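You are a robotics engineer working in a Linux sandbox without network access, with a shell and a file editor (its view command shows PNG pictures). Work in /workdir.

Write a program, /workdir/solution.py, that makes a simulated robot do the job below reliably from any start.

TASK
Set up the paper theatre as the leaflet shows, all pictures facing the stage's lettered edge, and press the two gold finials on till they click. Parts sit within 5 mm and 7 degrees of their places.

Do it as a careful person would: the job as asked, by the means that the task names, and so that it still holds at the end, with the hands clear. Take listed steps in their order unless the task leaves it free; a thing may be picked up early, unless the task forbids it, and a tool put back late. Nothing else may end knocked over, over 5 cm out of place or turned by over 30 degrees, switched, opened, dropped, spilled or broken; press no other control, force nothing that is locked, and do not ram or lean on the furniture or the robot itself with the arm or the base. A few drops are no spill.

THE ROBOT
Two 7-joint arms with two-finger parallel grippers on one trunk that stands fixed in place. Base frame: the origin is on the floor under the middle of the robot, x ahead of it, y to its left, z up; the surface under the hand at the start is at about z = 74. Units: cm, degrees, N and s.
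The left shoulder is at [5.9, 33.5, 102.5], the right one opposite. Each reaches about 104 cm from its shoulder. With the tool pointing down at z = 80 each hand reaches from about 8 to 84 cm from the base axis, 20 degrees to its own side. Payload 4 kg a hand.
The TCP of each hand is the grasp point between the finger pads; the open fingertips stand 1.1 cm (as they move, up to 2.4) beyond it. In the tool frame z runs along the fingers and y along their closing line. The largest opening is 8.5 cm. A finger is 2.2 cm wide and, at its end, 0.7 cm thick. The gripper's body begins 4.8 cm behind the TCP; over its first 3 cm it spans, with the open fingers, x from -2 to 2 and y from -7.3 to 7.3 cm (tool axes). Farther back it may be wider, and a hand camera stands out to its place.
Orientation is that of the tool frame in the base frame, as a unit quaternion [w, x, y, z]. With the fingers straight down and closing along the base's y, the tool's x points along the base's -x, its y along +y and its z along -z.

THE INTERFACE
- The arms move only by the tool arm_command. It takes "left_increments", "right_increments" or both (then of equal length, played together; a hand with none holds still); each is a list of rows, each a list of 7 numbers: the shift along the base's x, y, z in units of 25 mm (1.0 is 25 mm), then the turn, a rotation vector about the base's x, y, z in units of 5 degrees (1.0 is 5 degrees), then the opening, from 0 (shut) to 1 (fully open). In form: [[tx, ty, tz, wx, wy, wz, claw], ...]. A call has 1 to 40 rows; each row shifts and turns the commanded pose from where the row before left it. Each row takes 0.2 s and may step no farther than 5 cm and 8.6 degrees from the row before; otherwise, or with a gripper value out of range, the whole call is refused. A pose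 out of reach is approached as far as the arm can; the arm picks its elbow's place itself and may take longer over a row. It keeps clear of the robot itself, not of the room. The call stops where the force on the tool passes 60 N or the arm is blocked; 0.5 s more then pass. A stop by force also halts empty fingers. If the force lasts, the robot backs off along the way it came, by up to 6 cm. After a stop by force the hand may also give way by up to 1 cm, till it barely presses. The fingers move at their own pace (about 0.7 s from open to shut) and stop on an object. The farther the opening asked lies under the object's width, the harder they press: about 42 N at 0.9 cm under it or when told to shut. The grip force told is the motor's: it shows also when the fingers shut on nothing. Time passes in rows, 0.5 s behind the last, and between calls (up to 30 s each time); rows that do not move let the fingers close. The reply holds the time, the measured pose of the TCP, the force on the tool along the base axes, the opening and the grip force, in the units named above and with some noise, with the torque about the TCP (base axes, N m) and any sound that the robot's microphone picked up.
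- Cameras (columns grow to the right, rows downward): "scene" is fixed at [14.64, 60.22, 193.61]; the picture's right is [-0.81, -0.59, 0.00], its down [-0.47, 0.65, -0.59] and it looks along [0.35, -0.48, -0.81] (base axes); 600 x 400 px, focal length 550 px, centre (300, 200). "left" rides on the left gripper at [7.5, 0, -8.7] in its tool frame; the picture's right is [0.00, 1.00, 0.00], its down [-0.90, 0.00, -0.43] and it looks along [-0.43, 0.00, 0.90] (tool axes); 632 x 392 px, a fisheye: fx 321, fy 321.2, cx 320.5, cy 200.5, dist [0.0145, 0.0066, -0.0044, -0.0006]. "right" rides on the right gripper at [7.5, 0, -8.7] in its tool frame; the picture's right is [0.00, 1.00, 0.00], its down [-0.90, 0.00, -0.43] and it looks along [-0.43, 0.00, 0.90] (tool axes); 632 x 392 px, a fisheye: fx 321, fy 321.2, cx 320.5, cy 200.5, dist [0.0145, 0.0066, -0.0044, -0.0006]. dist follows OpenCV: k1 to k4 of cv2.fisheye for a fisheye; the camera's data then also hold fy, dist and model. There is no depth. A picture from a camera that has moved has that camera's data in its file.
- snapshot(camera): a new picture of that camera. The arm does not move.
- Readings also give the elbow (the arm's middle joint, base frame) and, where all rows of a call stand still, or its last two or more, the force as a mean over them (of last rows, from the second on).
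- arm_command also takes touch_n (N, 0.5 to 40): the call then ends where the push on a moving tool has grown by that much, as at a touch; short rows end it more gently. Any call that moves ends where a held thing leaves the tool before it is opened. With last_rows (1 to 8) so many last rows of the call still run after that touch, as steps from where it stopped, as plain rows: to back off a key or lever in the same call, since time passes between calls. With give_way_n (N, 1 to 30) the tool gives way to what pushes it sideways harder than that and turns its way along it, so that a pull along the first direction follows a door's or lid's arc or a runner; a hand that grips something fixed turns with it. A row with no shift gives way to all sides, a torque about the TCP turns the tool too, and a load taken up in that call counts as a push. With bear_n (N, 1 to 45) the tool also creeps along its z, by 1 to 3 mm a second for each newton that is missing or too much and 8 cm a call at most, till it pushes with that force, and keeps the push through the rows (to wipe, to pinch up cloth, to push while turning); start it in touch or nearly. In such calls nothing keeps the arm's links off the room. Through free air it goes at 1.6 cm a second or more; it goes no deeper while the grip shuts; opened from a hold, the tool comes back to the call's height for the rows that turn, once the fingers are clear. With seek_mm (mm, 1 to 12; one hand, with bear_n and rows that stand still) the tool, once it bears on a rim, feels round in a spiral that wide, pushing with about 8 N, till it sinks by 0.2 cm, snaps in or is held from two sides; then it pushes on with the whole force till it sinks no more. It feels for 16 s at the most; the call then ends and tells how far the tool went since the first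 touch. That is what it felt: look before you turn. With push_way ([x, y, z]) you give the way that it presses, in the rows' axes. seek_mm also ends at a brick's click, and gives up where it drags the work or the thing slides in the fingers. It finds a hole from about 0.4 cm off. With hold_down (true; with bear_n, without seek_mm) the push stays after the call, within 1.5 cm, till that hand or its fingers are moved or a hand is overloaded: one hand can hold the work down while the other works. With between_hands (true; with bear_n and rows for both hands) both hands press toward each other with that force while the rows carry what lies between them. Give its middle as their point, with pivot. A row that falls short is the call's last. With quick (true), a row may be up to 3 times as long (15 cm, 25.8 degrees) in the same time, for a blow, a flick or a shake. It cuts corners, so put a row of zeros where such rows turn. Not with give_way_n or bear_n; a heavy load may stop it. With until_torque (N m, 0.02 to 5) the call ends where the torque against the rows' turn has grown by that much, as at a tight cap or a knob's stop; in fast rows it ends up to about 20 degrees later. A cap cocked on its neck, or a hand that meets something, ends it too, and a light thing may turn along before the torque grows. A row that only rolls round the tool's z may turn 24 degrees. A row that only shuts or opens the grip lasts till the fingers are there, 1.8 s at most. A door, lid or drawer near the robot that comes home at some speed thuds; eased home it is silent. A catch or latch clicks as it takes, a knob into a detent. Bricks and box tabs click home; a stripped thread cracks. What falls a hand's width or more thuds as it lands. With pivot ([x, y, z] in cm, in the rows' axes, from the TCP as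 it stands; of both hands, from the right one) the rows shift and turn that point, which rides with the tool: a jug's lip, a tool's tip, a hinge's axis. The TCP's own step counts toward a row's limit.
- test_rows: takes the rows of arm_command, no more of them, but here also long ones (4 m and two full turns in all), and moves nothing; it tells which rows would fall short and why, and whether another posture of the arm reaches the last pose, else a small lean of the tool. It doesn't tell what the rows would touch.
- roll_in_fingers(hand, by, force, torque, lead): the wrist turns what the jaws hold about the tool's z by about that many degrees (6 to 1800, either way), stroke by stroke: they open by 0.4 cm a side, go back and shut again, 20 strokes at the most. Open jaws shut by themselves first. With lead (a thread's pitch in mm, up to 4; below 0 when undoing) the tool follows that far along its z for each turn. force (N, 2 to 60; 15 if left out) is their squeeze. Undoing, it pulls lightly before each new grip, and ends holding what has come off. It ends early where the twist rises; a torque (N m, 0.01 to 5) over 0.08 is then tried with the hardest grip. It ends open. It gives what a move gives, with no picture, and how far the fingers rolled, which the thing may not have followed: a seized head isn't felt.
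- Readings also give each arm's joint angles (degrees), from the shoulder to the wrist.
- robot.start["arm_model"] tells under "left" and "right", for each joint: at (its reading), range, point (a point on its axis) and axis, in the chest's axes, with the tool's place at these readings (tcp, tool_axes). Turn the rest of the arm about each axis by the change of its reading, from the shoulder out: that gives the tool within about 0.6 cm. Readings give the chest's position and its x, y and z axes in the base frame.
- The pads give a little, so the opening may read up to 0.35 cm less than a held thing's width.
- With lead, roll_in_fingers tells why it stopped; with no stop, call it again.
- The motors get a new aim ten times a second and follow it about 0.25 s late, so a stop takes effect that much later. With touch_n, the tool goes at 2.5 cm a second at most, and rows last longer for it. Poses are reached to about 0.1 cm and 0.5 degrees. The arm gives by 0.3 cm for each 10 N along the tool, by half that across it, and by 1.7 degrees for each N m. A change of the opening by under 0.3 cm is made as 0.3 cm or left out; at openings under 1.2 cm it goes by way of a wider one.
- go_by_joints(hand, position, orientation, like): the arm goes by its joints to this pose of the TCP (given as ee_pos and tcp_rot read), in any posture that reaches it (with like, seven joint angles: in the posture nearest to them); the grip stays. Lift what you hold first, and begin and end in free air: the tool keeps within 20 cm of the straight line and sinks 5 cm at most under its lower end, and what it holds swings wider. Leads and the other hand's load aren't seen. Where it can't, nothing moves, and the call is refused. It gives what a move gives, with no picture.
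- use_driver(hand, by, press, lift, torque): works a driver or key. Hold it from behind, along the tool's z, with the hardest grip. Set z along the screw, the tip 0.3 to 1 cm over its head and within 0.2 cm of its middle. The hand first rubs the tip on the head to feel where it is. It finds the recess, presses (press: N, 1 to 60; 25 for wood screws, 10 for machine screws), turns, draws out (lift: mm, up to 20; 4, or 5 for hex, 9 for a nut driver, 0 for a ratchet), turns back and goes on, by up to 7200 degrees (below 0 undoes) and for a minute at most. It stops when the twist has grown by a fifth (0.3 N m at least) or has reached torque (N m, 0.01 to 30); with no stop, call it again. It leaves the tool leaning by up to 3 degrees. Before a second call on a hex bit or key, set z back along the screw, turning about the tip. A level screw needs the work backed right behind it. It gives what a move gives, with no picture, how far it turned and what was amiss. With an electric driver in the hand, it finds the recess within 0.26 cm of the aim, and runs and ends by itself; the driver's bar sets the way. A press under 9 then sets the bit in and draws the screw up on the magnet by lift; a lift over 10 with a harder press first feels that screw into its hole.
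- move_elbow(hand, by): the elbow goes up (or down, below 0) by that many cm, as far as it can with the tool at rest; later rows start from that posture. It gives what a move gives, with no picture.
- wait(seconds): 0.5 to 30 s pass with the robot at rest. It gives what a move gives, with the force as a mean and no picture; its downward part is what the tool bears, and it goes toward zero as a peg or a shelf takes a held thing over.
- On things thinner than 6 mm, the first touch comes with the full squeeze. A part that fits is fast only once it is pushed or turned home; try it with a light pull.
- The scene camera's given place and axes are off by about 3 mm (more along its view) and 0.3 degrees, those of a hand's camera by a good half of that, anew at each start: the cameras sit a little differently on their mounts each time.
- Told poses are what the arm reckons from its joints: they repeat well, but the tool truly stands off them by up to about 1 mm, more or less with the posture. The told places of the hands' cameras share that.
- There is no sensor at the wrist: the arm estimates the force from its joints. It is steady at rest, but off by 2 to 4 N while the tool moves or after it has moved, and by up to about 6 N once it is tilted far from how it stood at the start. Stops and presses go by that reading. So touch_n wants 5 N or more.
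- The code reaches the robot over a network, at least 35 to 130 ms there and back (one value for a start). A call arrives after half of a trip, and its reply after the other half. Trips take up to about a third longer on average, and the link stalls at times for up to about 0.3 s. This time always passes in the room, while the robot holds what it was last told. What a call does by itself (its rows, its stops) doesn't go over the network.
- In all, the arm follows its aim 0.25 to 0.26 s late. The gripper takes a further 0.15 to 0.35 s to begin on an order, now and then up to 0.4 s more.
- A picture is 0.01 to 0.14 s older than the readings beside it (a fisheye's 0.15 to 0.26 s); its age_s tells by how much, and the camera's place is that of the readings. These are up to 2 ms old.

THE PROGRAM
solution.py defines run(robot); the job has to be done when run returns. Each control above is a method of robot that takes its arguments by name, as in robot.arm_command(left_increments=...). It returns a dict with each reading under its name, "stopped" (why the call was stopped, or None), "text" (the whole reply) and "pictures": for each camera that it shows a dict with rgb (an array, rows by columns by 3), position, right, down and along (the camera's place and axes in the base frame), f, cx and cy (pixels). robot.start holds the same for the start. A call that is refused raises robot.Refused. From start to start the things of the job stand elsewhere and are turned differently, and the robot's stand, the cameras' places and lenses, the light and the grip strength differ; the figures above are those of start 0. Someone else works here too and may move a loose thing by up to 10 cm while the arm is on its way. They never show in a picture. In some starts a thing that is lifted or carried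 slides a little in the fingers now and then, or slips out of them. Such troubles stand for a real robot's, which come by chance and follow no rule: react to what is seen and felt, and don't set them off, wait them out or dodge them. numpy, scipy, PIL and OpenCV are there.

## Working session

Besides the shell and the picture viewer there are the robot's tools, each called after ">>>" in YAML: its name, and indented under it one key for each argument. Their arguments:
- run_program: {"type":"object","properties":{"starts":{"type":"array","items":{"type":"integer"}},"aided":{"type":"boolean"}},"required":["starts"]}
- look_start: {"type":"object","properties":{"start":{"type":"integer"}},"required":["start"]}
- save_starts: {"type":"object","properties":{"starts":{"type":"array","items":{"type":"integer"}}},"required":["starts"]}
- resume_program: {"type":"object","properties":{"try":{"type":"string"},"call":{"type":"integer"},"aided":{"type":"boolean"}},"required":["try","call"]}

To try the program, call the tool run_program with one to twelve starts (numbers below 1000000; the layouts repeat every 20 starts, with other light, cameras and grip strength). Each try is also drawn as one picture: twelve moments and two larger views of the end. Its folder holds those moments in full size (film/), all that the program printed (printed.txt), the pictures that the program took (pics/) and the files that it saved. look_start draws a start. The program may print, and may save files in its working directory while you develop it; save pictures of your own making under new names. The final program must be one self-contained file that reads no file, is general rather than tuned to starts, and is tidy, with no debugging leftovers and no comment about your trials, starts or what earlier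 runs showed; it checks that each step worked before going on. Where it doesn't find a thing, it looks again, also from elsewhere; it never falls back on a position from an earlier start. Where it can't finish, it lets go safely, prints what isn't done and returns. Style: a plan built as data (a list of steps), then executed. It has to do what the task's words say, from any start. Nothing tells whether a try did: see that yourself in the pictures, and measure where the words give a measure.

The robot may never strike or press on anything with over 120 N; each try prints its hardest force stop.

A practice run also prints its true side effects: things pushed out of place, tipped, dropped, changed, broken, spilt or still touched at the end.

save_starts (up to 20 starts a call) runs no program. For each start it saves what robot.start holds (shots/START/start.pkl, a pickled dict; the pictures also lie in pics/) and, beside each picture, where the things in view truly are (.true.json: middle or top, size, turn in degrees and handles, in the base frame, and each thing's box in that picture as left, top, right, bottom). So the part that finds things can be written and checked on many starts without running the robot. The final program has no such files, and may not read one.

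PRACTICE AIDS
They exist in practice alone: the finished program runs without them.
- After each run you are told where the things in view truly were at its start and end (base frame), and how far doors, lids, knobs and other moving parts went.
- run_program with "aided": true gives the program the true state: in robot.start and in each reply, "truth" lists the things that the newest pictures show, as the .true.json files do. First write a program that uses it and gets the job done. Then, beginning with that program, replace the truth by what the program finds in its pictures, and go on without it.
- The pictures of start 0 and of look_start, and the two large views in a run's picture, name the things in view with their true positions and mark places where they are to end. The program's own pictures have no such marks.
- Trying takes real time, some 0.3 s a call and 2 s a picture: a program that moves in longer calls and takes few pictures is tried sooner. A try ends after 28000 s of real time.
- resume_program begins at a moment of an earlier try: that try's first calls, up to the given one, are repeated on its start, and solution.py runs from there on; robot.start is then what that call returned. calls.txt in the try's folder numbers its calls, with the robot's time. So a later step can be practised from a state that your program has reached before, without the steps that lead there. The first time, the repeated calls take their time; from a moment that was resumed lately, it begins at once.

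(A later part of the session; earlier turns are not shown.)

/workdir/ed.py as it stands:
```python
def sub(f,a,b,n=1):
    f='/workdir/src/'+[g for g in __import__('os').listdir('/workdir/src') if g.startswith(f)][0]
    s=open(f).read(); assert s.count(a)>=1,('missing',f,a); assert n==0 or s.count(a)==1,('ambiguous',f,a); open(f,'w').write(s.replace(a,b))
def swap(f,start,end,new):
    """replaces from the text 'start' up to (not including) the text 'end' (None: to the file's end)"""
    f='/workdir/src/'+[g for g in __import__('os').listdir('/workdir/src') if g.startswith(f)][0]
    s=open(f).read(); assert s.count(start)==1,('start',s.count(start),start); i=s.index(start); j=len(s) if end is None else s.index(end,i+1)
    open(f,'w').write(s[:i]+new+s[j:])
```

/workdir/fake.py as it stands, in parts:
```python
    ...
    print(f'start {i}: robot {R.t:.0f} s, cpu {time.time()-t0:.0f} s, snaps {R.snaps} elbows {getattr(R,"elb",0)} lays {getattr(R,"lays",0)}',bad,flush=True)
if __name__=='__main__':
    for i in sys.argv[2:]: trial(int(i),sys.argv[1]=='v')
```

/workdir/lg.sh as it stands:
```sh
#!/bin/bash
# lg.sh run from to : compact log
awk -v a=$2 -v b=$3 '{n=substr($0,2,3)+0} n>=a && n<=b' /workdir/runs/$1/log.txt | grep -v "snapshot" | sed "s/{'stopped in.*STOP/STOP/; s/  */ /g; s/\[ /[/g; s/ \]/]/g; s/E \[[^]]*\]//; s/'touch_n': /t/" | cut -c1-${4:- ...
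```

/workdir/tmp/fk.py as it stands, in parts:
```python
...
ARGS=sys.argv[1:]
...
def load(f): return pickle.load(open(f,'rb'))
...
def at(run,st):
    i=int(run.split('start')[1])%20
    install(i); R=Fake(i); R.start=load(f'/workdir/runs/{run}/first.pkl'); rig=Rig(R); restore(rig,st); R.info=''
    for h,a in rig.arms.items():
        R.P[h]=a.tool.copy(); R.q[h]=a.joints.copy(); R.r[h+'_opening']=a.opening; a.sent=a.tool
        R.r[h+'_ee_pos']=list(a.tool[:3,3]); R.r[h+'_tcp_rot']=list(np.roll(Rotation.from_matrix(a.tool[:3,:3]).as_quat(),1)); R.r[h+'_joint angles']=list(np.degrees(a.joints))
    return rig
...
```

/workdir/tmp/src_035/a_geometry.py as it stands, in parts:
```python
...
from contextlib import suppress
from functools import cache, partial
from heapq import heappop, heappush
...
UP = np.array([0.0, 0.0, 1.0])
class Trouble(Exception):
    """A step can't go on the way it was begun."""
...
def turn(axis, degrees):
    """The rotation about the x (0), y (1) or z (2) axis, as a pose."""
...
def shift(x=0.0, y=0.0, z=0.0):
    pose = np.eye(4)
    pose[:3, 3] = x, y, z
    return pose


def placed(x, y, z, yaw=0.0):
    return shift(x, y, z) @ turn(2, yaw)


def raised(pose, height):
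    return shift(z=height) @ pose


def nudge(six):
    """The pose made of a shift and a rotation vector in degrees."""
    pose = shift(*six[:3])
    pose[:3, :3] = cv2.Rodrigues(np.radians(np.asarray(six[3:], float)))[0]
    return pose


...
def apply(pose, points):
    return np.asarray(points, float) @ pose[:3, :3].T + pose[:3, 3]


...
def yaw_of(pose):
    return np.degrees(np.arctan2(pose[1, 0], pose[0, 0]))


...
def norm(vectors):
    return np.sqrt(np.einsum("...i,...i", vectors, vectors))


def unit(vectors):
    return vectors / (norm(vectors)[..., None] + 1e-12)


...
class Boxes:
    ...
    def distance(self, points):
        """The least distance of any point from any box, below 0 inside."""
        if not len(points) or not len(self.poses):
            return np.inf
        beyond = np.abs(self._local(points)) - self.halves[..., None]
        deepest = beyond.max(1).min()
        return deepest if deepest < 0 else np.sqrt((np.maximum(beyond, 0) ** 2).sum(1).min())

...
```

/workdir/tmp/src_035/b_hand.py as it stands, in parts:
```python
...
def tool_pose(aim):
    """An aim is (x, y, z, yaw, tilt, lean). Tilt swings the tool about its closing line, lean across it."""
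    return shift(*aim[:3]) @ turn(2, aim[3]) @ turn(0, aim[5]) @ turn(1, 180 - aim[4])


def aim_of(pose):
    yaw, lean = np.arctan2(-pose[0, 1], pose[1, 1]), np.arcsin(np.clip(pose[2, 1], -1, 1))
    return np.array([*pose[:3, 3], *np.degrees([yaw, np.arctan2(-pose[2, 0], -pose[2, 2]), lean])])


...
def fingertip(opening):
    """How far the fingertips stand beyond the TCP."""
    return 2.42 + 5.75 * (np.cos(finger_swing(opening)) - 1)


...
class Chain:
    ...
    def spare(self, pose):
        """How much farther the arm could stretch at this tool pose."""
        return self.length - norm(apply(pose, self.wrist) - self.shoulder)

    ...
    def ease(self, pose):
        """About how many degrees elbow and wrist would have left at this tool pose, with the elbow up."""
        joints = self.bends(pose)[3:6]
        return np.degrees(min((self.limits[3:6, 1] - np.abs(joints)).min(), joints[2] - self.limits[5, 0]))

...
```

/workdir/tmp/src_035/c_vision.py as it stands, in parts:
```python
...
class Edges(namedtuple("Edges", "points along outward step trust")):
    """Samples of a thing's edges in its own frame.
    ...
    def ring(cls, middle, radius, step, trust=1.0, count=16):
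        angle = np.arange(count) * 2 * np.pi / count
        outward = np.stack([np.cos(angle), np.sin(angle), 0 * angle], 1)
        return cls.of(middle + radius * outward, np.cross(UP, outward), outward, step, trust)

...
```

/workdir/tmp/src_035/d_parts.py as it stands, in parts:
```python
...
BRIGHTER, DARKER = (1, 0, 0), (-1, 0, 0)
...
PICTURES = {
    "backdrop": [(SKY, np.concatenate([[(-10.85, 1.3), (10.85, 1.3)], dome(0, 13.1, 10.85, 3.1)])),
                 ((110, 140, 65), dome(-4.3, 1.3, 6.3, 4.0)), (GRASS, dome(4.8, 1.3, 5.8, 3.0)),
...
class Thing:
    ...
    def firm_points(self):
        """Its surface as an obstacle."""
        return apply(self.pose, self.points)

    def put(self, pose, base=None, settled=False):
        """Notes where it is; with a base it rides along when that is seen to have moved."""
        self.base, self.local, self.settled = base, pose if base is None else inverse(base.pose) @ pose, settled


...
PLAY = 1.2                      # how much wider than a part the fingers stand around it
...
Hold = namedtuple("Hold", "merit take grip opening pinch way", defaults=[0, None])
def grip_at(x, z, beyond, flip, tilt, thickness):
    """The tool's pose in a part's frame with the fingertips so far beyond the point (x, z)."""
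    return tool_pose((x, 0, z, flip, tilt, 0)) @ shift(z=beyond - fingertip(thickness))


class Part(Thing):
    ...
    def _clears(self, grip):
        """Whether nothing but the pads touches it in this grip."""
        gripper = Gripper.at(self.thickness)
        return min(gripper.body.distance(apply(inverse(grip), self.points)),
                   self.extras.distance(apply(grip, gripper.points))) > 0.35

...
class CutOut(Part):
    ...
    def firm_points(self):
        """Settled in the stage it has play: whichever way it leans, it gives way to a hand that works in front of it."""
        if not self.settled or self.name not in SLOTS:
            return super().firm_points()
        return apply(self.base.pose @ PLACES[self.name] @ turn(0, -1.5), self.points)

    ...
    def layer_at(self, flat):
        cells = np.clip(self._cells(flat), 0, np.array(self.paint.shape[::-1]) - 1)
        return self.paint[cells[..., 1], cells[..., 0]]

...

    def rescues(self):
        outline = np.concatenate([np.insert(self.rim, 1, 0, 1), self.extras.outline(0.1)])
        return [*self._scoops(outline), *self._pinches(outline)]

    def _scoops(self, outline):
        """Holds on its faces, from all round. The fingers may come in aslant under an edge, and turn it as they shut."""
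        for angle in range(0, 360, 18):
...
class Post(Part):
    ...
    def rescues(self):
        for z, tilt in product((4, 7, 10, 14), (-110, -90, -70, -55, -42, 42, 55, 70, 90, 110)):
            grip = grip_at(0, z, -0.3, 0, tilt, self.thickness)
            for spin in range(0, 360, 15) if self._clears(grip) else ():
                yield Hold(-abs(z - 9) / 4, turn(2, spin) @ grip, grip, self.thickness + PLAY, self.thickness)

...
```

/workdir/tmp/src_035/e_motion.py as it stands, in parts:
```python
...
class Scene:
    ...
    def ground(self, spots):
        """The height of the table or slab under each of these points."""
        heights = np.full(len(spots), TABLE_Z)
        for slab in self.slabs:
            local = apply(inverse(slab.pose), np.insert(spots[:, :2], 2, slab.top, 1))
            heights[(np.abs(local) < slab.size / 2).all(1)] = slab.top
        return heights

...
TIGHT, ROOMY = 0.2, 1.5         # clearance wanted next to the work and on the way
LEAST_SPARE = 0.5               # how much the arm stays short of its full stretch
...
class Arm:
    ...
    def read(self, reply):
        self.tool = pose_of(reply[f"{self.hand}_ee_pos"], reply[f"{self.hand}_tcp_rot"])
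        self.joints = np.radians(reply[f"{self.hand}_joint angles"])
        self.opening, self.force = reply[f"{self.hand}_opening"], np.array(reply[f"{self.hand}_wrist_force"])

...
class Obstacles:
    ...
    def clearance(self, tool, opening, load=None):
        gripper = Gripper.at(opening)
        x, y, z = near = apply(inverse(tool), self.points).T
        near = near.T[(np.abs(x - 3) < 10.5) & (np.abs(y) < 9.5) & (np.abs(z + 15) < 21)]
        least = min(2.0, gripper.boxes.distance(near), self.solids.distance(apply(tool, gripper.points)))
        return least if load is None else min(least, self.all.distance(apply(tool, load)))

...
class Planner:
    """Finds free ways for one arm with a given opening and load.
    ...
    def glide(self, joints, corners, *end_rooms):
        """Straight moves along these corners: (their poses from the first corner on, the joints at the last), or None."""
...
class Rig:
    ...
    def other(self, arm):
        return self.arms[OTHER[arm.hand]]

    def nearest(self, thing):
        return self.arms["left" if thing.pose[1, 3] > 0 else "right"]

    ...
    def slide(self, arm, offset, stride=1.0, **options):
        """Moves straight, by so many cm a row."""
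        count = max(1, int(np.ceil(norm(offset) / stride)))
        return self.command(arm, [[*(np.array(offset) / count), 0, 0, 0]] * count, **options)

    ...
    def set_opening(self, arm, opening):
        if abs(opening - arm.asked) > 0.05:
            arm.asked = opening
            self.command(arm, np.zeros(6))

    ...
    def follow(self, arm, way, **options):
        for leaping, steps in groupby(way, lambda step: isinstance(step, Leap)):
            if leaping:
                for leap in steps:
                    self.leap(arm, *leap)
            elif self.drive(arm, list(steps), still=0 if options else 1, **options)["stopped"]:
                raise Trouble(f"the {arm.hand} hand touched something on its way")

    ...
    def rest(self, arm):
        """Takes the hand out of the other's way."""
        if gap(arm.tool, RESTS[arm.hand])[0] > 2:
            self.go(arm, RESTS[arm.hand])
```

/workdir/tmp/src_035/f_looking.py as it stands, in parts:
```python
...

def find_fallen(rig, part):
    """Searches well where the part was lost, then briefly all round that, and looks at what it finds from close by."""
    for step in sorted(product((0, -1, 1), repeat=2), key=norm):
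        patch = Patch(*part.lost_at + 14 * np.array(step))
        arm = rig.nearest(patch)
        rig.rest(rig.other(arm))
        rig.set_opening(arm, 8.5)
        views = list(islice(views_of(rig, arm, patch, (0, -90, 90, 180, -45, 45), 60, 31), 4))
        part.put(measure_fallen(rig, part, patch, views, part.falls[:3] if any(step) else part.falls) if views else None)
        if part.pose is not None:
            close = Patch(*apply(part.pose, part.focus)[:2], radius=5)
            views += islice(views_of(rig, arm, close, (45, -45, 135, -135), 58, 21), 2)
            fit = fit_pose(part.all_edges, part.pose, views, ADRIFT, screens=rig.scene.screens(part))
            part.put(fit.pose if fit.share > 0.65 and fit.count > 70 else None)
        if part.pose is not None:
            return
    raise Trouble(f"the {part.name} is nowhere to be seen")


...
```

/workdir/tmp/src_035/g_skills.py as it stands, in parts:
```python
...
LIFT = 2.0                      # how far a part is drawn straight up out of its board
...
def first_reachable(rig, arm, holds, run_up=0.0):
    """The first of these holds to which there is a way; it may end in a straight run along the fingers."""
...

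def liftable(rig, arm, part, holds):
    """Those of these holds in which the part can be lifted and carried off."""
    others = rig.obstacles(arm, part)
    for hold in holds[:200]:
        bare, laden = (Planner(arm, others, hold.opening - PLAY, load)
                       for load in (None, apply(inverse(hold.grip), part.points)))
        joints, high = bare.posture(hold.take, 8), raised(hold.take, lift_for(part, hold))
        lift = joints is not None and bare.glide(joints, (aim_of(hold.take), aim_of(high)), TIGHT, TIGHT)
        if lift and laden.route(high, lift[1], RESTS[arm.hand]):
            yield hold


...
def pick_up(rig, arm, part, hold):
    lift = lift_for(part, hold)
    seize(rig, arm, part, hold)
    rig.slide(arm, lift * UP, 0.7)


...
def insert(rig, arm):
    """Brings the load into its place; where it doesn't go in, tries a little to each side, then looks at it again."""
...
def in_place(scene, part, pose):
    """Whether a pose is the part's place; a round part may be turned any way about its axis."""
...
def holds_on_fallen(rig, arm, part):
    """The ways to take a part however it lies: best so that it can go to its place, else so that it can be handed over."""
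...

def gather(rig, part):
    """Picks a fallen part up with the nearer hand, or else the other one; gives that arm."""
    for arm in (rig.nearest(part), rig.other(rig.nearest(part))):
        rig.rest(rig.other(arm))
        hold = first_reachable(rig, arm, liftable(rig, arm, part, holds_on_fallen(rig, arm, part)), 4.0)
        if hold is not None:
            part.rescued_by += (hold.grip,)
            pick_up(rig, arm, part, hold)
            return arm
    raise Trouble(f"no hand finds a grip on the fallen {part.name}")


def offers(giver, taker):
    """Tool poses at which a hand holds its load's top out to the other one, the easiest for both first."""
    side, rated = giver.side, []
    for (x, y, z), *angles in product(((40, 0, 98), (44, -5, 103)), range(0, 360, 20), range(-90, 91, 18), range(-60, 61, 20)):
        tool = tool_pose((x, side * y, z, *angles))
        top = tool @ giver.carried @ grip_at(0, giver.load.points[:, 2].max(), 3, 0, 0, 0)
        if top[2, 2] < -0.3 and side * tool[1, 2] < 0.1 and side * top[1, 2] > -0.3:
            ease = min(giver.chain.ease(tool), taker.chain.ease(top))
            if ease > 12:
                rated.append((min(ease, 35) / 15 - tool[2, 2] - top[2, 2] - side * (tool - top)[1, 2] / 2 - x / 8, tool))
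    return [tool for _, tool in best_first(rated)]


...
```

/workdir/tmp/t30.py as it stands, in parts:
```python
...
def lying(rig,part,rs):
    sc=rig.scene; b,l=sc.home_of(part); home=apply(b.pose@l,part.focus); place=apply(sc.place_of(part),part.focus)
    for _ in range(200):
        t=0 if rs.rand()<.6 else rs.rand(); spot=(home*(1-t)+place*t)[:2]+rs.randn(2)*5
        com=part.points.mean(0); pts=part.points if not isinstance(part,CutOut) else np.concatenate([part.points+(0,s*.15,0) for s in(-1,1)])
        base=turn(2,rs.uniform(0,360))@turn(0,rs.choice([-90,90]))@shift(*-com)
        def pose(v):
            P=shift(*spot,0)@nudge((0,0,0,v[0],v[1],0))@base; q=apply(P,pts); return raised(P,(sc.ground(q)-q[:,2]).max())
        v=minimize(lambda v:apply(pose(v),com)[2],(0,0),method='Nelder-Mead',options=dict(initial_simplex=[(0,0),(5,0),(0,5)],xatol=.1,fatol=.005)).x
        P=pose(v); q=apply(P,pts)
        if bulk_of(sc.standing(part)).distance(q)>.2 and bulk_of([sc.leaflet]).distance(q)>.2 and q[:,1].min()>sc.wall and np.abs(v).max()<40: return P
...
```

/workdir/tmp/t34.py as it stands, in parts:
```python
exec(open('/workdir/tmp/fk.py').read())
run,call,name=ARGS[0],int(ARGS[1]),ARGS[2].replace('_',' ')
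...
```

```bash
cd /workdir; cat > tmp/t35.py <<'E'
"""t35.py layouts tabs [full]: backdrop fallen backward with its tab end at board y = tab"""
exec(open('/workdir/tmp/fk.py').read())
from scipy.optimize import minimize
from collections import Counter
def settle(rig,part,base):
    sc=rig.scene; com=part.points.mean(0); spot=apply(base,com)
    pts=np.concatenate([np.concatenate([part.points,np.insert(part.rim,1,0,1)])+(0,s*.15,0) for s in(-1,1)])
    def pose(v):
        P=shift(*spot)@nudge((0,0,0,v[0],v[1],0))@shift(*-spot)@base; q=apply(P,pts); return raised(P,(sc.ground(q)-q[:,2]).max())
    return pose(minimize(lambda v:apply(pose(v),com)[2],(0,0),method='Nelder-Mead',options=dict(initial_simplex=[(0,0),(5,0),(0,5)],xatol=.1,fatol=.002)).x)
def case(i,tab,yaw=0,dx=0,tip=-90):
    run=f'034_start{180+i}' if i<12 else f'033_start{160+i}'
    rig=at(run,load(sorted(glob.glob(f'/workdir/runs/{run}/step06_*'))[0])); part=rig.scene.parts['backdrop']
    pose=settle(rig,part,rig.scene.boards[0].pose@placed(dx,tab,0,yaw)@turn(0,tip)); part.put(pose); part.lost_at=pose[:2,3]
    return rig,part
if __name__=='__main__' and ARGS[0]!='lib':
  for i in map(int,ARGS[0].split(',')):
    for tab in map(float,ARGS[1].split(',')):
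        rig,part=case(i,tab); arm=rig.arms['left']; rig.rest(rig.other(arm)); t0=time.time()
        obstacles=rig.obstacles(arm,part); C=Counter(); best=[]
        for hold in part.rescues() if len(ARGS)>2 else ():
            take,width=part.pose@hold.take,hold.opening-PLAY
            if take[2,2]>.1: continue
            if arm.chain.spare(raised(take,5))<LEAST_SPARE: C['reach']+=1; continue
            if arm.chain.ease(take)<6: C['ease']+=1; continue
            rooms=[obstacles.clearance(take@shift(z=-b),width+p)+p/8 for b,p in ((0,0),(0,PLAY),(2,PLAY))]
            C['room' if min(rooms)<TIGHT else 'ok']+=1
            best.append((min(rooms),rooms,hold.opening,aim_of(take)))
        for b in sorted(best,key=lambda b:-b[0])[:5]: print('  ',np.array(b[1]),round(b[2],1),b[3])
        H=holds_on_fallen(rig,arm,part); L=list(islice(liftable(rig,arm,part,H),10))
        print(i,tab,apply(part.pose,(0,0,8.15)),dict(C),'holds',len(H),'liftable',len(L),'reach',first_reachable(rig,arm,L,4.0) is not None,round(time.time()-t0),flush=True)
E
(timeout 400 python3 tmp/t35.py 0,1,2,3 9.6,7.5,5 > tmp/o1.txt 2>&1 &); timeout 400 python3 tmp/t35.py 9 9.6,8.5,7.5,6,4,11,12 full; cat tmp/o1.txt
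```

```text
   [-0.2 -0.5  0.9] 2.2 [ 71.2  27.9  78.   96.5  -0.  -46.7]
   [-0.2 -0.5  0.9] 2.2 [ 71.2  27.9  78.  -83.5   0.   46.7]
   [-0.2 -0.5  0.9] 2.2 [ 70.9  30.6  78.   96.5  -0.  -46.7]
   [-0.2 -0.5  0.9] 2.2 [ 70.9  30.6  78.  -83.5   0.   46.7]
   [-0.2 -0.5  0.9] 2.2 [ 70.6  33.3  78.   96.5  -0.  -46.7]
9 9.6 [79.2 34.3 75.3] {'reach': 680, 'room': 310, 'ease': 62} holds 0 liftable 0 reach False 1
   [ 0.1 -0.2  0.7] 2.2 [ 70.1  27.8  78.2  96.4  -0.  -45.7]
   [ 0.1 -0.2  0.7] 2.2 [ 70.1  27.8  78.2 -83.6   0.   45.7]
   [ 0.1 -0.2  1. ] 2.2 [ 69.8  30.5  78.2  96.4  -0.  -45.7]
   [ 0.1 -0.2  1. ] 2.2 [ 69.8  30.5  78.2 -83.6   0.   45.7]
   [ 0.1 -0.2  0.6] 2.2 [ 69.5  33.2  78.2  96.4  -0.  -45.7]
9 8.5 [78.1 34.2 75.5] {'reach': 674, 'room': 316, 'ease': 62} holds 0 liftable 0 reach False 1
   [0.4 0.1 0.7] 2.2 [ 68.9  30.4  78.6  96.4   0.  -44.6]
   [0.4 0.1 0.7] 2.2 [ 68.9  30.4  78.6 -83.6  -0.   44.6]
   [0.3 0.1 0.2] 2.2 [ 69.2  27.7  78.6  96.4   0.  -44.6]
   [0.3 0.1 0.2] 2.2 [ 69.2  27.7  78.6 -83.6  -0.   44.6]
   [0.2 0.1 0.1] 2.2 [ 68.6  33.1  78.6  96.4   0.  -44.6]
9 7.5 [77.1 34.1 75.6] {'reach': 638, 'room': 330, 'ease': 60} holds 0 liftable 0 reach False 1
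   [-0.2 -0.4  1.1] 4.1 [ 78.3  44.5  76.9  24.4   0.  -40. ]
   [-0.2 -0.4  1.1] 4.1 [  78.3   44.5   76.9 -155.6   -0.    40. ]
   [-0.1 -0.4  0.7] 3.0 [ 78.   45.1  76.7  24.4   0.  -55. ]
   [-0.1 -0.4  0.7] 3.0 [  78.    45.1   76.7 -155.6   -0.    55. ]
   [-0.5 -0.4 -0.4] 3.0 [ 76.2  45.3  76.7  42.4   0.  -55. ]
9 6.0 [75.6 33.9 75.8] {'reach': 696, 'room': 388, 'ease': 44} holds 0 liftable 0 reach False 1
   [-0.6 -0.4 -0.4] 3.0 [ 76.1  44.9  76.7  24.4   0.  -55. ]
   [-0.6 -0.4 -0.4] 3.0 [  76.1   44.9   76.7 -155.6   -0.    55. ]
   [-0.6 -0.5 -0.3] 4.1 [ 76.3  44.3  76.9  24.4   0.  -40. ]
   [-0.6 -0.5 -0.3] 4.1 [  76.3   44.3   76.9 -155.6   -0.    40. ]
   [-0.7 -0.5 -0.4] 4.1 [  68.6   23.2   76.9 -173.6    0.   -40. ]
9 4.0 [73.6 33.7 75.8] {'reach': 672, 'room': 397, 'ease': 59} holds 0 liftable 0 reach False 1
   [-0.5 -0.6  0.6] 2.2 [ 71.9  33.5  77.7  96.4  -0.  -47.5]
   [-0.5 -0.6  0.6] 2.2 [ 71.9  33.5  77.7 -83.6   0.   47.5]
   [-0.5 -0.6  0.6] 2.2 [ 72.2  30.8  77.7  96.4  -0.  -47.5]
   [-0.5 -0.6  0.6] 2.2 [ 72.2  30.8  77.7 -83.6   0.   47.5]
   [-0.5 -0.6  0.6] 2.2 [ 72.5  28.   77.7  96.4  -0.  -47.5]
9 11.0 [80.6 34.5 75.2] {'reach': 686, 'room': 304, 'ease': 62} holds 0 liftable 0 reach False 1
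   [-0.5 -0.6 -0.2] 4.1 [ 76.8  44.3  76.8  29.6  -8.2 -37.6]
   [-0.5 -0.6 -0.2] 4.1 [  76.8   44.3   76.8 -150.4    8.2   37.6]
   [-0.6 -0.6  0.4] 2.2 [ 73.5  28.1  77.5  96.4  -0.  -48.1]
   [-0.6 -0.6  0.4] 2.2 [ 73.5  28.1  77.5 -83.6   0.   48.1]
   [-0.6 -0.6  0.4] 2.2 [ 73.2  30.9  77.5  96.4  -0.  -48.1]
9 12.0 [81.6 34.6 75.1] {'reach': 716, 'room': 298, 'ease': 62} holds 0 liftable 0 reach False 1
0 9.6 [79.5 27.6 75.3] {} holds 0 liftable 0 reach False 0
0 7.5 [77.4 27.4 75.6] {} holds 2 liftable 1 reach True 0
0 5.0 [74.9 27.3 75.8] {} holds 0 liftable 0 reach False 0
1 9.6 [80.5 31.6 75.3] {} holds 0 liftable 0 reach False 0
1 7.5 [78.4 31.8 75.6] {} holds 0 liftable 0 reach False 0
1 5.0 [75.9 32.1 75.8] {} holds 0 liftable 0 reach False 0
2 9.6 [80.6 29.1 75.3] {} holds 0 liftable 0 reach False 0
2 7.5 [78.6 28.8 75.6] {} holds 4 liftable 4 reach True 1
2 5.0 [76.1 28.5 75.8] {} holds 0 liftable 0 reach False 0
3 9.6 [81.8 32.1 75.3] {} holds 0 liftable 0 reach False 0
3 7.5 [79.7 32.1 75.6] {} holds 0 liftable 0 reach False 0
```

```bash
cd /workdir; sed -n 110,160p src/z_debug.py; cat mkres.py; sed -n '/^class Arm:/,/^class Obstacles/p' src/e_motion.py; sed -n '/^class Rig/,/def route/p' src/e_motion.py; grep -n "left the tool\|held thing" runs/035_start209/calls.txt | cut -c1-200; sed -n 118,132p runs/035_start209/calls.txt | cut -c1-140
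```

```text
_fit_mount = fit_mount
def fit_mount(*a):
    mount, fit = _fit_mount(*a)
    log('mount', mount, f"share {fit.share:.2f} n {fit.count}", fit.pose[:3, 3], round(yaw_of(fit.pose), 2), true_of('stage') or '')
    return mount, fit


_Trouble_init = Trouble.__init__
def _tinit(self, *a):
    Exception.__init__(self, *a)
    log('TROUBLE', *a)
Trouble.__init__ = _tinit

_Rig_init = Rig.__init__
def _rinit(self, robot):
    _Rig_init(self, robot)
    DBG['rig'] = self
    if RESUME is not None:
        restore(self, RESUME)
Rig.__init__ = _rinit
RESUME = None


def traced(index, action):
    def step(rig, *arguments):
        DBG['step'] = index
        pickle.dump(state_of(rig), open(f"step{index:02d}_c{DBG['call']:04d}.pkl", "wb"))
        log('STEP', index, action.__name__, *arguments, f'cpu {time.process_time():.0f}')
        return action(rig, *arguments)
    step.__name__, step.__doc__ = action.__name__, action.__doc__
    return step


_run = run
def run(robot):
    first = 0 if RESUME is None else RESUME['step']
    if RESUME is not None:
        DBG['call'] = RESUME['call']
    PLAN[:] = [(step[0], traced(i, step[1]), *step[2:]) for i, step in enumerate(PLAN) if i >= first]
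    try:
        _run(Spy(robot))
    except Exception:
        log(traceback.format_exc(), show=True)
    log('END', f'cpu {time.process_time():.0f}', show=True)
"""mkres.py run call [step] : writes tmp/res.py, the program's state at that call"""
import sys,pickle,base64,glob,zlib,numpy as np
run,c=sys.argv[1:3]
f=glob.glob(f'/workdir/runs/{run}/step*_c{int(c):04d}.pkl')
st=pickle.load(open(f[0],'rb')) if f else pickle.load(open(f'/workdir/runs/{run}/s{int(c):04d}.pkl','rb'))['state']
if len(sys.argv)>3: st['step']=int(sys.argv[3])
first=pickle.load(open(f'/workdir/runs/{run}/first.pkl','rb')); first.pop('truth',None)
for p in first['pictures'].values(): p['rgb']=np.zeros_like(p['rgb'])
st['first']=first
open('/workdir/tmp/res.py','w').write(f"\nRESUME = pickle.loads(zlib.decompress(base64.b64decode({base64.b64encode(zlib.compress(pickle.dumps(st,2)))!r})))\n")
print('step',st['step'],'call',st['call'])
class Arm:
    """One arm: its last readings, the pose it was sent to, its camera, and its load (at 'carried' in the tool's frame)."""

    def __init__(self, hand, start):
        self.hand, self.side, self.lens = hand, 1 if hand == "left" else -1, start["pictures"][hand]
        self.chain = Chain(start["arm_model"][hand], pose_from_axes(start["chest position"], start["chest axes"]))
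        self.read(start)
        self.camera, self.mount = inverse(self.tool) @ told_pose(self.lens), np.zeros(6)
        self.sent, self.asked, self.load, self.carried = self.tool, min(self.opening, 8.5), None, None

    def read(self, reply):
        self.tool = pose_of(reply[f"{self.hand}_ee_pos"], reply[f"{self.hand}_tcp_rot"])
        self.joints = np.radians(reply[f"{self.hand}_joint angles"])
        self.opening, self.force = reply[f"{self.hand}_opening"], np.array(reply[f"{self.hand}_wrist_force"])

    def outboard(self):
        """How far the hand is to its own side of the robot's middle."""
        return self.side * self.tool[1, 3]

    def bulk(self, but=None):
        boxes = Gripper.at(self.opening).boxes
        if self.load not in (None, but) and self.load.pose is None:
            boxes += self.load.boxes.moved(self.carried)
        return boxes.moved(self.tool)

    def load_points(self):
        return None if self.load is None else apply(self.carried, self.load.points)


class Obstacles:
class Rig:
    """The robot's arms and cameras, and the scene as they have seen it."""

    def __init__(self, robot):
        self.robot, self.scene, self.clicks = robot, Scene(), 0
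        self.arms = {hand: Arm(hand, robot.start) for hand in HANDS}

    def other(self, arm):
        return self.arms[OTHER[arm.hand]]

    def nearest(self, thing):
        return self.arms["left" if thing.pose[1, 3] > 0 else "right"]

    def obstacles(self, arm, *but):
        return Obstacles(self.scene, self.other(arm), but)

    def view(self, picture, mount=np.zeros(6)):
        return View(picture, mount, sum((arm.bulk(arm.load) for arm in self.arms.values()), Boxes()))

    def snapshot(self, arm):
        """A picture is older than its readings, so the arm first comes to rest."""
        self.call(arm, arm.sent, self.robot.wait, seconds=0.5)
        return self.view(self.robot.snapshot(camera=arm.hand)["pictures"][arm.hand], arm.mount)

    def call(self, arm, aim, control, **arguments):
        """Sends the arm to an aim by a control of the robot, takes the readings in and sees that the load is still held."""
        try:
            reply = control(**arguments)
        except self.robot.Refused as refusal:
            raise Declined(f"a move was refused: {refusal}")
        for each in self.arms.values():
            each.read(reply)
        feeling, astray = "touch_n" in arguments, (np.array(gap(aim, arm.tool)) > (0.2, 0.6)).any()
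        arm.sent = between(aim, arm.tool, 1.0 if reply["stopped"] else 0.0 if feeling else 1.0 if astray else 0.4)
        self.clicks += "snap" in str(reply.get("heard"))
        if arm.load is not None and arm.opening < arm.asked + 0.15:
            lost, arm.load = arm.load, None
            lost.lose(arm.tool @ arm.carried)
            self.set_opening(arm, arm.opening + 1)
            raise Trouble(f"the {lost.name} slipped out of the fingers")
        if not feeling and (reply["stopped"] or gap(aim, arm.tool)[0] > 1.5):
            raise Trouble(reply["stopped"] or f"the {arm.hand} arm fell short")
        return reply

    def command(self, arm, moves, **options):
        """Plays moves (a shift and a rotation vector each). Only a call that feels its way may end early."""
        steps = []
        for move in np.array(moves, float).reshape(-1, 6):
            count = int(np.ceil(max(norm(move[:3]) / 4.9, norm(move[3:]) / 8.5, 1)))
            steps += [move / count] * count
        for first in range(0, len(steps), 40):
            rows, aim = [], arm.sent
            for step in steps[first:first + 40]:
                rows.append([*(step / (2.5, 2.5, 2.5, 5, 5, 5)).tolist(), float(arm.asked / 8.5)])
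                aim = shift(*aim[:3, 3] + step[:3]) @ nudge((0, 0, 0, *step[3:])) @ shift(*-aim[:3, 3]) @ aim
            reply = self.call(arm, aim, self.robot.arm_command, **{f"{arm.hand}_increments": rows}, **options)
            if reply["stopped"]:
                break
        return reply

    def leap(self, arm, pose, joints, halvings=3):
        """Goes by the joints; where the robot finds no way so far, it is given the same way in halves."""
        try:
            self.call(arm, pose, self.robot.go_by_joints, hand=arm.hand, position=pose[:3, 3].tolist(),
                      orientation=np.roll(Rotation.from_matrix(pose[:3, :3]).as_quat(), 1).tolist(),
                      like=np.degrees(joints).tolist())
        except Declined:
            if not halvings:
                raise
            middle = (arm.joints + joints) / 2
            self.leap(arm, arm.chain.forward(middle)[0], middle, halvings - 1)
            self.leap(arm, pose, joints, halvings - 1)

    def drive(self, arm, poses, still=0, **options):
        """Moves through tool poses."""
        moves = [[*(after[:3, 3] - before[:3, 3]), *rotvec(after @ inverse(before))]
                 for before, after in zip([arm.sent, *poses], poses)]
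        return self.command(arm, moves + [np.zeros(6)] * still, **options)

    def slide(self, arm, offset, stride=1.0, **options):
        """Moves straight, by so many cm a row."""
        count = max(1, int(np.ceil(norm(offset) / stride)))
        return self.command(arm, [[*(np.array(offset) / count), 0, 0, 0]] * count, **options)

    def press(self, arm, force):
        """Pushes straight down till the force has grown by so much; the arm is soft, so its aim goes deep."""
        self.slide(arm, -(1.5 + force / 7) * UP, 0.18, touch_n=force)
        arm.sent = arm.tool

    def set_opening(self, arm, opening):
        if abs(opening - arm.asked) > 0.05:
            arm.asked = opening
            self.command(arm, np.zeros(6))

    def route(self, arm, goal):
118 262.9 s arm_command
119 264.1 s arm_command
120 265.3 s arm_command
121 267.1 s arm_command
122 269.4 s go_by_joints
123 270.7 s arm_command
124 273.3 s arm_command
125 274.9 s arm_command
126 280.0 s go_by_joints
127 281.6 s arm_command
128 282.8 s wait
129 282.9 s snapshot
130 283.9 s wait
131 284.1 s snapshot
132 286.2 s snapshot
```

>>> save_starts:
  starts: [209]

```text
shots/209: start.pkl, pics/000_scene.true.json, pics/000_right.true.json, pics/000_left.true.json
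```

```bash
cd /workdir; cat > tmp/e.py <<'E'
from ed import *
swap('g','def gather(','def offers(','''def rescue_of(rig, arm, part):
    """The best hold on a fallen part, with the way there; None if the hand has none."""
    return first_reachable(rig, arm, liftable(rig, arm, part, holds_on_fallen(rig, arm, part)), 4.0)


def shunts(rig, arm, part):
    """Ways to slide a flat card to where the hand can grip it: (the spot to press on, the shift), the shortest first."""
    ground, solids, lying = rig.scene.ground, rig.obstacles(arm, part).all, part.pose
    centre, top = part.points.mean(0), ground(part.firm_points()).max()
    flat = placed(*apply(lying, centre)[:2], top + 0.15, yaw_of(lying)) @ turn(0, 90 * np.sign(lying[2, 1])) @ shift(*-centre)
    margins = Edges.ring(np.zeros(3), 1.0, BRIGHTER, count=8).points
    inner = part.points[(part.layer_at(part.points[:, None, ::2] + margins[:, :2]) >= 0).all(1)]
    spots = apply(flat, inner[np.argsort(norm(inner - centre))])

    def borne(points):
        return np.all([ground(points + margin) == top for margin in margins], 0)

    def grippable(pose):
        part.put(pose)
        hold = rescue_of(rig, arm, part)
        part.put(lying)
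        return hold is not None

    for offset in sorted(np.array(list(product(range(-12, 13, 2), range(-12, 13, 2), (0,)))), key=norm)[1:]:
        swept = apply(flat, part.points) + 0.2 * UP + np.linspace(0, offset, 13)[2:, None]
        firm, ends = spots[borne(spots) & borne(spots + offset)], [offset, offset - 0.8 * unit(offset)]
        if (len(firm) and borne(apply(flat, centre[None]) + offset)[0] and solids.distance(swept.reshape(-1, 3)) > 0.3
                and all(grippable(shift(*end) @ flat) for end in ends)):
            yield firm[0] + 0.15 * UP, offset


def shunt(rig, arm, part):
    """Slides a card that lies too flat to be gripped, under the shut fingertips."""
    rig.rest(rig.other(arm))
    rig.set_opening(arm, 0.0)
    planner = Planner(arm, rig.obstacles(arm, part), 0.0)
    for spot, offset in islice(shunts(rig, arm, part), 5):
        for tilt, yaw in product((0, -15, -30), (0, 45, -45, 90, -90, 135, -135, 180)):
            tool = tool_pose((*spot + 0.5 * UP, yaw, tilt, 0)) @ shift(z=-fingertip(0))
            route = rig.route(arm, raised(tool, LIFT))
            aims = [aim_of(pose) for pose in (raised(tool, LIFT), tool, shift(*offset) @ tool)]
            if route and planner.glide(route[1], aims, TIGHT, TIGHT):
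                rig.follow(arm, route[0])
                rig.slide(arm, -(LIFT + 1) * UP, 0.25, touch_n=7)
                rig.slide(arm, offset, 0.5, touch_n=20)
                part.put(shift(*offset) @ part.pose)
                return rig.slide(arm, 2 * LIFT * UP)
    raise Trouble(f"the fallen {part.name} can't be slid to where a hand can grip it")


def gather(rig, part):
    """Picks a fallen part up with the nearer hand, or else the other one, and gives that arm; None if it is in its place."""
    for _ in range(3):
        find_fallen(rig, part)
        part.lost_at = apply(part.pose, part.focus)[:2]
        if in_place(rig.scene, part, part.pose):
            return part.put(part.pose, rig.scene.stage, settled=True)
        for arm in (rig.nearest(part), rig.other(rig.nearest(part))):
            rig.rest(rig.other(arm))
            hold = rescue_of(rig, arm, part)
            if hold is not None:
                part.rescued_by += (hold.grip,)
                pick_up(rig, arm, part, hold)
                return arm
        if not isinstance(part, CutOut) or abs(part.pose[2, 1]) < 0.93:
            break
        shunt(rig, rig.nearest(part), part)
        part.lost_at = apply(part.pose, part.focus)[:2]
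    raise Trouble(f"no hand finds a grip on the fallen {part.name}")


''')
sub('g','''        find_fallen(rig, part)
        part.lost_at = apply(part.pose, part.focus)[:2]
        if in_place(scene, part, part.pose):
            return part.put(part.pose, scene.stage, settled=True)
        arm = gather(rig, part)
''','''        arm = gather(rig, part) or arm
''')
sub('d','''    def rescues(self):
        outline =''','''    @cached_property
    def rescues(self):
        outline =''')
sub('d','''    def rescues(self):
        for z, tilt in product((4, 7, 10, 14), (-110, -90, -70, -55, -42, 42, 55, 70, 90, 110)):
            grip = grip_at(0, z, -0.3, 0, tilt, self.thickness)
            for spin in range(0, 360, 15) if self._clears(grip) else ():
                yield Hold(-abs(z - 9) / 4, turn(2, spin) @ grip, grip, self.thickness + PLAY, self.thickness)
''','''    @cached_property
    def rescues(self):
        grips = [(z, grip_at(0, z, -0.3, 0, tilt, self.thickness))
                 for z, tilt in product((4, 7, 10, 14), (-110, -90, -70, -55, -42, 42, 55, 70, 90, 110))]
        return [Hold(-abs(z - 9) / 4, turn(2, spin) @ grip, grip, self.thickness + PLAY, self.thickness)
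                for z, grip in grips if self._clears(grip) for spin in range(0, 360, 15)]
''')
sub('g','part.rescues()','part.rescues')
sub('a','import cache, partial','import cache, cached_property, partial')
E
PYTHONPATH=$PYTHONPATH:/workdir python3 tmp/e.py; sed -i 's/rescues()/rescues/' tmp/t34.py tmp/t35.py; sed -n '/    def glide/,/    def /p' src/e_motion.py; grep -n "^def tool_pose" -A6 src/*.py
cat > tmp/t36.py <<'E'
"""t36.py layouts tabs: shunts for a backdrop fallen backward"""
import sys; A=sys.argv[1:]; sys.argv=[sys.argv[0],'lib']
exec(open('/workdir/tmp/t35.py').read())
for i in map(int,A[0].split(',')):
    for tab in map(float,A[1].split(',')):
        rig,part=case(i,tab); arm=rig.arms['left']; rig.rest(rig.other(arm)); t0=time.time()
        s=next(shunts(rig,arm,part),None)
        if s:
            try: shunt(rig,arm,part); r=aim_of(arm.tool)
            except Trouble as e: r=e
        print(i,tab,apply(part.pose,(0,0,8.15)),s,s and r,round(time.time()-t0),flush=True)
E
(timeout 500 python3 tmp/t36.py 0,1,2,3,4,5,6,7,8 9.6 > tmp/o1.txt 2>&1 &); timeout 500 python3 tmp/t36.py 9 9.6,6,3,12; cat tmp/o1.txt
```

```text
    def glide(self, joints, corners, *end_rooms):
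        """Straight moves along these corners: (their poses from the first corner on, the joints at the last), or None."""
        poses, way = self.clear_poses(np.array(corners), end_rooms), [tool_pose(corners[0])]
        if poses is None:
            return None
        joint_room = min(5.0, self.chain.room(joints) - 1)
        link_room = min(0.0, self.obstacles.link_room(self.chain.forward(joints)[1]) - 0.5)
        for pose in poses:
            earlier, (joints, places) = joints, self.chain.follow(joints, pose)
            if joints is None or self.chain.room(joints) < joint_room or self.obstacles.link_room(places) < link_room:
                return None
            count = int(np.degrees(np.abs(joints - earlier)[4:].max()) / WRIST_PACE) + 1
            if count > 4:
                return None
            way += [between(way[-1], pose, index / count) for index in range(1, count)] + [pose]
        return way, joints

    def sways(self, one, other):
src/b_hand.py:5:def tool_pose(aim):
src/b_hand.py-6-    """An aim is (x, y, z, yaw, tilt, lean). Tilt swings the tool about its closing line, lean across it."""
src/b_hand.py-7-    return shift(*aim[:3]) @ turn(2, aim[3]) @ turn(0, aim[5]) @ turn(1, 180 - aim[4])
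src/b_hand.py-8-
src/b_hand.py-9-
src/b_hand.py-10-def aim_of(pose):
src/b_hand.py-11-    yaw, lean = np.arctan2(-pose[0, 1], pose[1, 1]), np.arcsin(np.clip(pose[2, 1], -1, 1))
9 9.6 [79.2 34.3 75.3] (array([75.1, 33.8, 75.9]), array([-4,  4,  0])) the fallen backdrop can't be slid to where a hand can grip it 27
9 6.0 [73.6 37.9 75.8] (array([75.5, 33.9, 75.9]), array([-2,  4,  0])) [73.5 37.9 81.8 -0.   0.   0. ] 14
9 3.0 [72.6 37.6 75.8] (array([72.5, 33.5, 75.9]), array([0, 4, 0])) [72.5 37.5 81.8 -0.   0.   0. ] 12
9 12.0 [81.6 34.6 75.1] (array([75.5, 33.9, 75.9]), array([-8,  4,  0])) the fallen backdrop can't be slid to where a hand can grip it 29
0 9.6 [79.5 27.6 75.3] None None 0
1 9.6 [80.5 31.6 75.3] (array([76.3, 32. , 75.9]), array([-2, 12,  0])) the fallen backdrop can't be slid to where a hand can grip it 43
2 9.6 [80.6 29.1 75.3] None None 0
3 9.6 [81.8 32.1 75.3] (array([77.7, 32. , 75.9]), array([-8,  4,  0])) the fallen backdrop can't be slid to where a hand can grip it 37
```

```bash
cd /workdir; cat > tmp/e.py <<'E'
from ed import *
sub('g','''        swept = apply(flat, part.points) + 0.2 * UP + np.linspace(0, offset, 13)[2:, None]
        firm, ends = spots[borne(spots) & borne(spots + offset)], [offset, offset - 0.8 * unit(offset)]
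        if (len(firm) and borne(apply(flat, centre[None]) + offset)[0] and solids.distance(swept.reshape(-1, 3)) > 0.3
                and all(grippable(shift(*end) @ flat) for end in ends)):
            yield firm[0] + 0.15 * UP, offset
''','''        firm = spots[borne(spots) & borne(spots + offset)]
        if len(firm) and borne(apply(flat, centre[None]) + offset)[0]:
            rooms = [solids.distance(apply(flat, part.points) + 0.2 * UP + step) for step in np.linspace(0, offset, 13)]
            free = rooms[-1] > 0.3 and min(rooms) > min(0.3, rooms[0] - 0.1)
            if free and all(grippable(shift(*end) @ flat) for end in (offset, offset - 0.8 * unit(offset))):
                yield firm[0] + 0.15 * UP, offset
''')
sub('g','''    planner = Planner(arm, rig.obstacles(arm, part), 0.0)
''','''    others = rig.obstacles(arm, part)
''')
sub('g','''            route = rig.route(arm, raised(tool, LIFT))
            aims = [aim_of(pose) for pose in (raised(tool, LIFT), tool, shift(*offset) @ tool)]
            if route and planner.glide(route[1], aims, TIGHT, TIGHT):
''','''            low = [shift(*step) @ tool for step in np.linspace(0, offset, 9)]
            free = all(others.clearance(pose, 0) > TIGHT and arm.chain.spare(pose) > 2 for pose in low)
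            route = free and rig.route(arm, raised(tool, LIFT))
            if route and Planner(arm, others, 0).glide(route[1], [aim_of(raised(pose, LIFT)) for pose in low], TIGHT, TIGHT):
''')
E
PYTHONPATH=$PYTHONPATH:/workdir python3 tmp/e.py; sed -i 's/s=next(shunts(rig,arm,part),None)/s=1; p0=apply(part.pose,(0,0,8.15))/; s/print(i,tab,apply(part.pose,(0,0,8.15)),s,s and r,/print(i,tab,p0,apply(part.pose,(0,0,8.15))-p0,r,/' tmp/t36.py
(timeout 300 python3 tmp/t36.py 0,1,2,3,4,5,6,7,8,9 9.6 > tmp/o1.txt 2>&1 &); timeout 300 python3 tmp/t36.py 10,11,12,13,14,15,16,17,18,19 9.6; cat tmp/o1.txt
```

```text
10 9.6 [80.1 25.  75.3] [-2. 12.  0.] [74.1 37.9 81.8 45.   0.   0. ] 22
11 9.6 [82.1 36.8 75.3] [-4. 10.  0.] [ 73.5  47.5  81.7 135.  -15.    0. ] 18
12 9.6 [82.6 31.8 75.3] [-12.  12.   0.] [ 66.   44.3  81.7 135.  -15.    0. ] 49
13 9.6 [82.8 30.5 75.3] [-6. 12.  0.] [ 72.2  43.3  81.7 135.  -15.    0. ] 28
14 9.6 [77.3 40.2 75.3] [-6.  4.  0.] [67.2 43.4 81.8  0.   0.   0. ] 9
15 9.6 [81.7 23.9 75.3] [-10.   4.   0.] [ 67.2  28.6  81.7 135.  -15.    0. ] 21
16 9.6 [79.5 33.  75.3] [-10.  10.   0.] [65.4 43.  81.8  0.   0.   0. ] 32
17 9.6 [81.9 30.6 75.3] [-12.  10.   0.] [ 65.4  41.1  81.7 135.  -15.    0. ] 29
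18 9.6 [79.1 32.7 75.3] [-4.  4.  0.] [71.  36.2 81.8 -0.   0.   0. ] 6
19 9.6 [80.8 30.1 75.3] [-4. 12.  0.] [72.7 42.5 81.8 45.   0.   0. ] 15
0 9.6 [79.5 27.6 75.3] [-4.  4.  0.] [71.3 31.3 81.8 -0.   0.   0. ] 8
1 9.6 [80.5 31.6 75.3] [-2. 12.  0.] [74.3 44.  81.8 45.   0.   0. ] 23
2 9.6 [80.6 29.1 75.3] [-4.  4.  0.] [72.5 32.6 81.8 -0.   0.   0. ] 7
3 9.6 [81.8 32.1 75.3] [-8.  4.  0.] [ 69.2  36.4  81.7 135.  -15.    0. ] 10
4 9.6 [82.2 35.9 75.3] [-10.  -4.   0.] [ 67.7  32.4  81.7 135.  -15.    0. ] 17
5 9.6 [81.2 30.8 75.3] [-8.  4.  0.] [ 68.6  35.2  81.7 135.  -15.    0. ] 5
6 9.6 [85.6 34.3 75.3] [-12.  12.   0.] [ 69.   46.8  81.7 135.  -15.6 9.6 [85.6 7 9.6 [78.3 32.8 75.3] [-8.  4.  0.] [66.2 36.7 81.8 -0.   0.   0. ] 13
8 9.6 [82.8 33.1 75.3] [-12.  -4.   0.] [ 66.2  29.6  81.7 135.  -15.    0. ] 22
9 9.6 [79.8 9.6 [82.8 33.1 75.3] (array([78.6, 33.2, 75.9]), array([-12,  -4,   0])) the fallen backdrop can't be slid to where a hand can grip it 60
```

```bash
cd /workdir; pkill -f t36.py; cat > tmp/t37.py <<'E'
import sys; A=sys.argv[1:]; sys.argv=[sys.argv[0],'lib']
exec(open('/workdir/tmp/t35.py').read())
for i in (9,12,6,17):
  for tab,dx in ((3,-6),(3,-8)):
    rig,part=case(i,tab,dx=dx); arm=rig.arms['left']; rig.rest(rig.other(arm))
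    obstacles=rig.obstacles(arm,part); best=[]
    for hold in part.rescues:
        take,width=part.pose@hold.take,hold.opening-PLAY
        if take[2,2]>.1 or arm.chain.spare(raised(take,5))<LEAST_SPARE or arm.chain.ease(take)<6: continue
        rooms=[obstacles.clearance(take@shift(z=-b),width+p)+p/8 for b,p in ((0,0),(0,PLAY),(2,PLAY))]
        best.append((min(rooms),rooms,hold.opening,aim_of(take),hold.merit))
    H=holds_on_fallen(rig,arm,part); L=list(islice(liftable(rig,arm,part,H),10))
    print(i,tab,dx,apply(part.pose,(0,0,8.15)),'holds',len(H),'liftable',len(L),'reach',first_reachable(rig,arm,L,4.0) is not None,flush=True)
    for b in sorted(best,key=lambda b:-b[0])[:8:2]: print('  ',np.array(b[1]),round(b[2],1),b[3],round(b[4],1))
E
timeout 300 python3 tmp/t37.py; ./lg.sh 034_start180 140 152 150 | grep -v "fit \|snapshot"
```

```text
9 3 -6 [72.  39.5 75.8] holds 8 liftable 8 reach True
   [0.6 0.4 2. ] 2.7 [ 66.6  50.2  77.4   6.4   0.  -40. ] -4.8
   [0.6 0.4 2. ] 2.7 [ 68.7  50.4  77.4   6.4   0.  -40. ] -4.7
   [0.6 0.4 2. ] 2.7 [ 70.7  50.6  77.4   6.4   0.  -40. ] -4.7
   [0.6 0.2 1.4] 2.2 [ 66.6  50.7  77.1   6.4   0.  -55. ] -3.6
9 3 -8 [71.7 41.5 75.8] holds 6 liftable 2 reach True
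   [0.6 0.4 2. ] 2.7 [ 66.4  52.2  77.4   6.4   0.  -40. ] -4.8
   [0.6 0.4 2. ] 2.7 [ 68.4  52.4  77.4   6.4   0.  -40. ] -4.7
   [0.6 0.2 1.4] 2.2 [ 66.4  52.7  77.1   6.4   0.  -55. ] -3.6
   [-0.2 -0.4  0.6] 4.1 [ 63.5  48.2  76.9 114.4   0.  -40. ] -4.3
12 3 -6 [76.  37.9 75.8] holds 0 liftable 0 reach False
   [-0.2 -0.4 -0.1] 4.1 [ 68.9  46.1  76.9  89.9   0.  -40. ] -4.4
   [-0.2 -0.4  1. ] 4.1 [ 69.2  46.3  76.9  71.9   0.  -40. ] -4.3
   [-0.2 -0.4  1.2] 4.1 [ 69.3  46.   76.9  53.9   0.  -40. ] -4.0
   [-0.2 -0.4  1.2] 4.1 [ 70.6  48.9  76.9  53.9   0.  -40. ] -5.0
12 3 -8 [76.  39.9 75.8] holds 0 liftable 0 reach False
   [-0.2 -0.4  0.6] 4.1 [ 68.6  47.4  76.9 107.9   0.  -40. ] -4.3
   [-0.2 -0.4  0.7] 4.1 [ 69.   48.1  76.9  89.9   0.  -40. ] -4.4
   [-0.2 -0.4  1.2] 4.1 [ 69.2  48.3  76.9  71.9   0.  -40. ] -4.3
   [-0.2 -0.4  1.2] 4.1 [ 69.3  48.   76.9  53.9   0.  -40. ] -4.0
6 3 -6 [79.  40.3 75.8] holds 0 liftable 0 reach False
   [-0.2 -0.4 -0.1] 4.1 [ 72.1  48.6  76.9  89.4   0.  -40. ] -4.4
   [-0.2 -0.4  1. ] 4.1 [ 72.3  48.8  76.9  71.4   0.  -40. ] -4.3
   [-0.2 -0.4  1.2] 4.1 [ 72.4  48.6  76.9  53.4   0.  -40. ] -4.0
   [-0.2 -0.4  1.2] 4.1 [ 73.7  51.5  76.9  53.4   0.  -40. ] -5.0
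6 3 -8 [79.1 42.3 75.8] holds 0 liftable 0 reach False
   [-0.2 -0.4  0.7] 4.1 [ 72.1  50.6  76.9  89.4   0.  -40. ] -4.4
   [-0.2 -0.4  1.2] 4.1 [ 72.3  50.8  76.9  71.4   0.  -40. ] -4.3
   [-0.2 -0.4  1.2] 4.1 [ 72.4  50.6  76.9  53.4   0.  -40. ] -4.0
   [-0.2 -0.4  1.2] 4.1 [ 73.7  53.5  76.9  53.4   0.  -40. ] -5.0
17 3 -6 [75.5 36.8 75.8] holds 0 liftable 0 reach False
   [-0.2 -0.4 -0.1] 4.1 [ 68.6  45.2  76.9  88.5   0.  -40. ] -4.4
   [-0.2 -0.4  1. ] 4.1 [ 68.9  45.3  76.9  70.5   0.  -40. ] -4.3
   [-0.2 -0.4  1.2] 4.1 [ 69.   45.1  76.9  52.5   0.  -40. ] -4.0
   [-0.2 -0.4  1.2] 4.1 [ 70.3  48.   76.9  52.5   0.  -40. ] -5.0
17 3 -8 [75.6 38.8 75.8] holds 0 liftable 0 reach False
   [-0.2 -0.4  0.6] 4.1 [ 68.3  46.5  76.9 106.5   0.  -40. ] -4.3
   [-0.2 -0.4  0.7] 4.1 [ 68.7  47.2  76.9  88.5   0.  -40. ] -4.4
   [-0.2 -0.4  1.2] 4.1 [ 68.9  47.3  76.9  70.5   0.  -40. ] -4.3
   [-0.2 -0.4  1.2] 4.1 [ 69.1  47.1  76.9  52.5   0.  -40. ] -4.0
[140 342] arm_ l 5 [52.5 24.37 87.49 -86.8 -20.33 50.76] F [2.2 0.2 1.6] op 1.51 0.0  
[143 345] arm_ l 4 {t12} [55.37 25.94 85.16 -86.8 -20.33 50.76] F [2.6 0.5 0.3] op 1.51 0.0  
[144 346] arm_ l 1 [55.37 25.94 85.17 -86.84 -20.34 50.9] F [3.1 0.7 0.6] op 0.29 27.7  
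[145 348] arm_ l 3 [55.4 25.98 87.22 -86.8 -20.33 50.76] F [2.2 1.1 -0.7] op 0.32 28.2  
[146 356] go_b l 0 J [27. 24. -4. 86. -8. 87. 151.] [35.96 10.01 100.98 -0.21 -20.04 -0.15] F [-1.1 1.6 -1.] op 0.32 28.2  
[147 369] go_b r 0 J [21. 6. -6. 117. -48. 39. -98.] [38.33 0.12 103.79 75.15 40.02 0.05] F [0.5 -2.3 0.1] op 8.51 0.1  
[150 382] go_b r 0 J [-8. 4. -2. 102. -0. 74. 126.] [39. -36.01 105.01 -60.1 -0.17 0.3] F [-0.2 0.8 -0.2] op 8.51 0.0  
[151 393] go_b l 0 J [49. 41. 3. 60. -2. 78. -43.] [45.36 -10.32 96.83 176.33 0. -0.11] F [-0.6 0.3 -0.8] op 0.32 28.1  
[152 395] go_b l 0 J [57. 32. 2. 81. 18. 56. -61.] [45.37 -10.23 96.89 176.52 -20.39 -0.04] F [0.5 0.5 1.] op 0.32 28.0  
```

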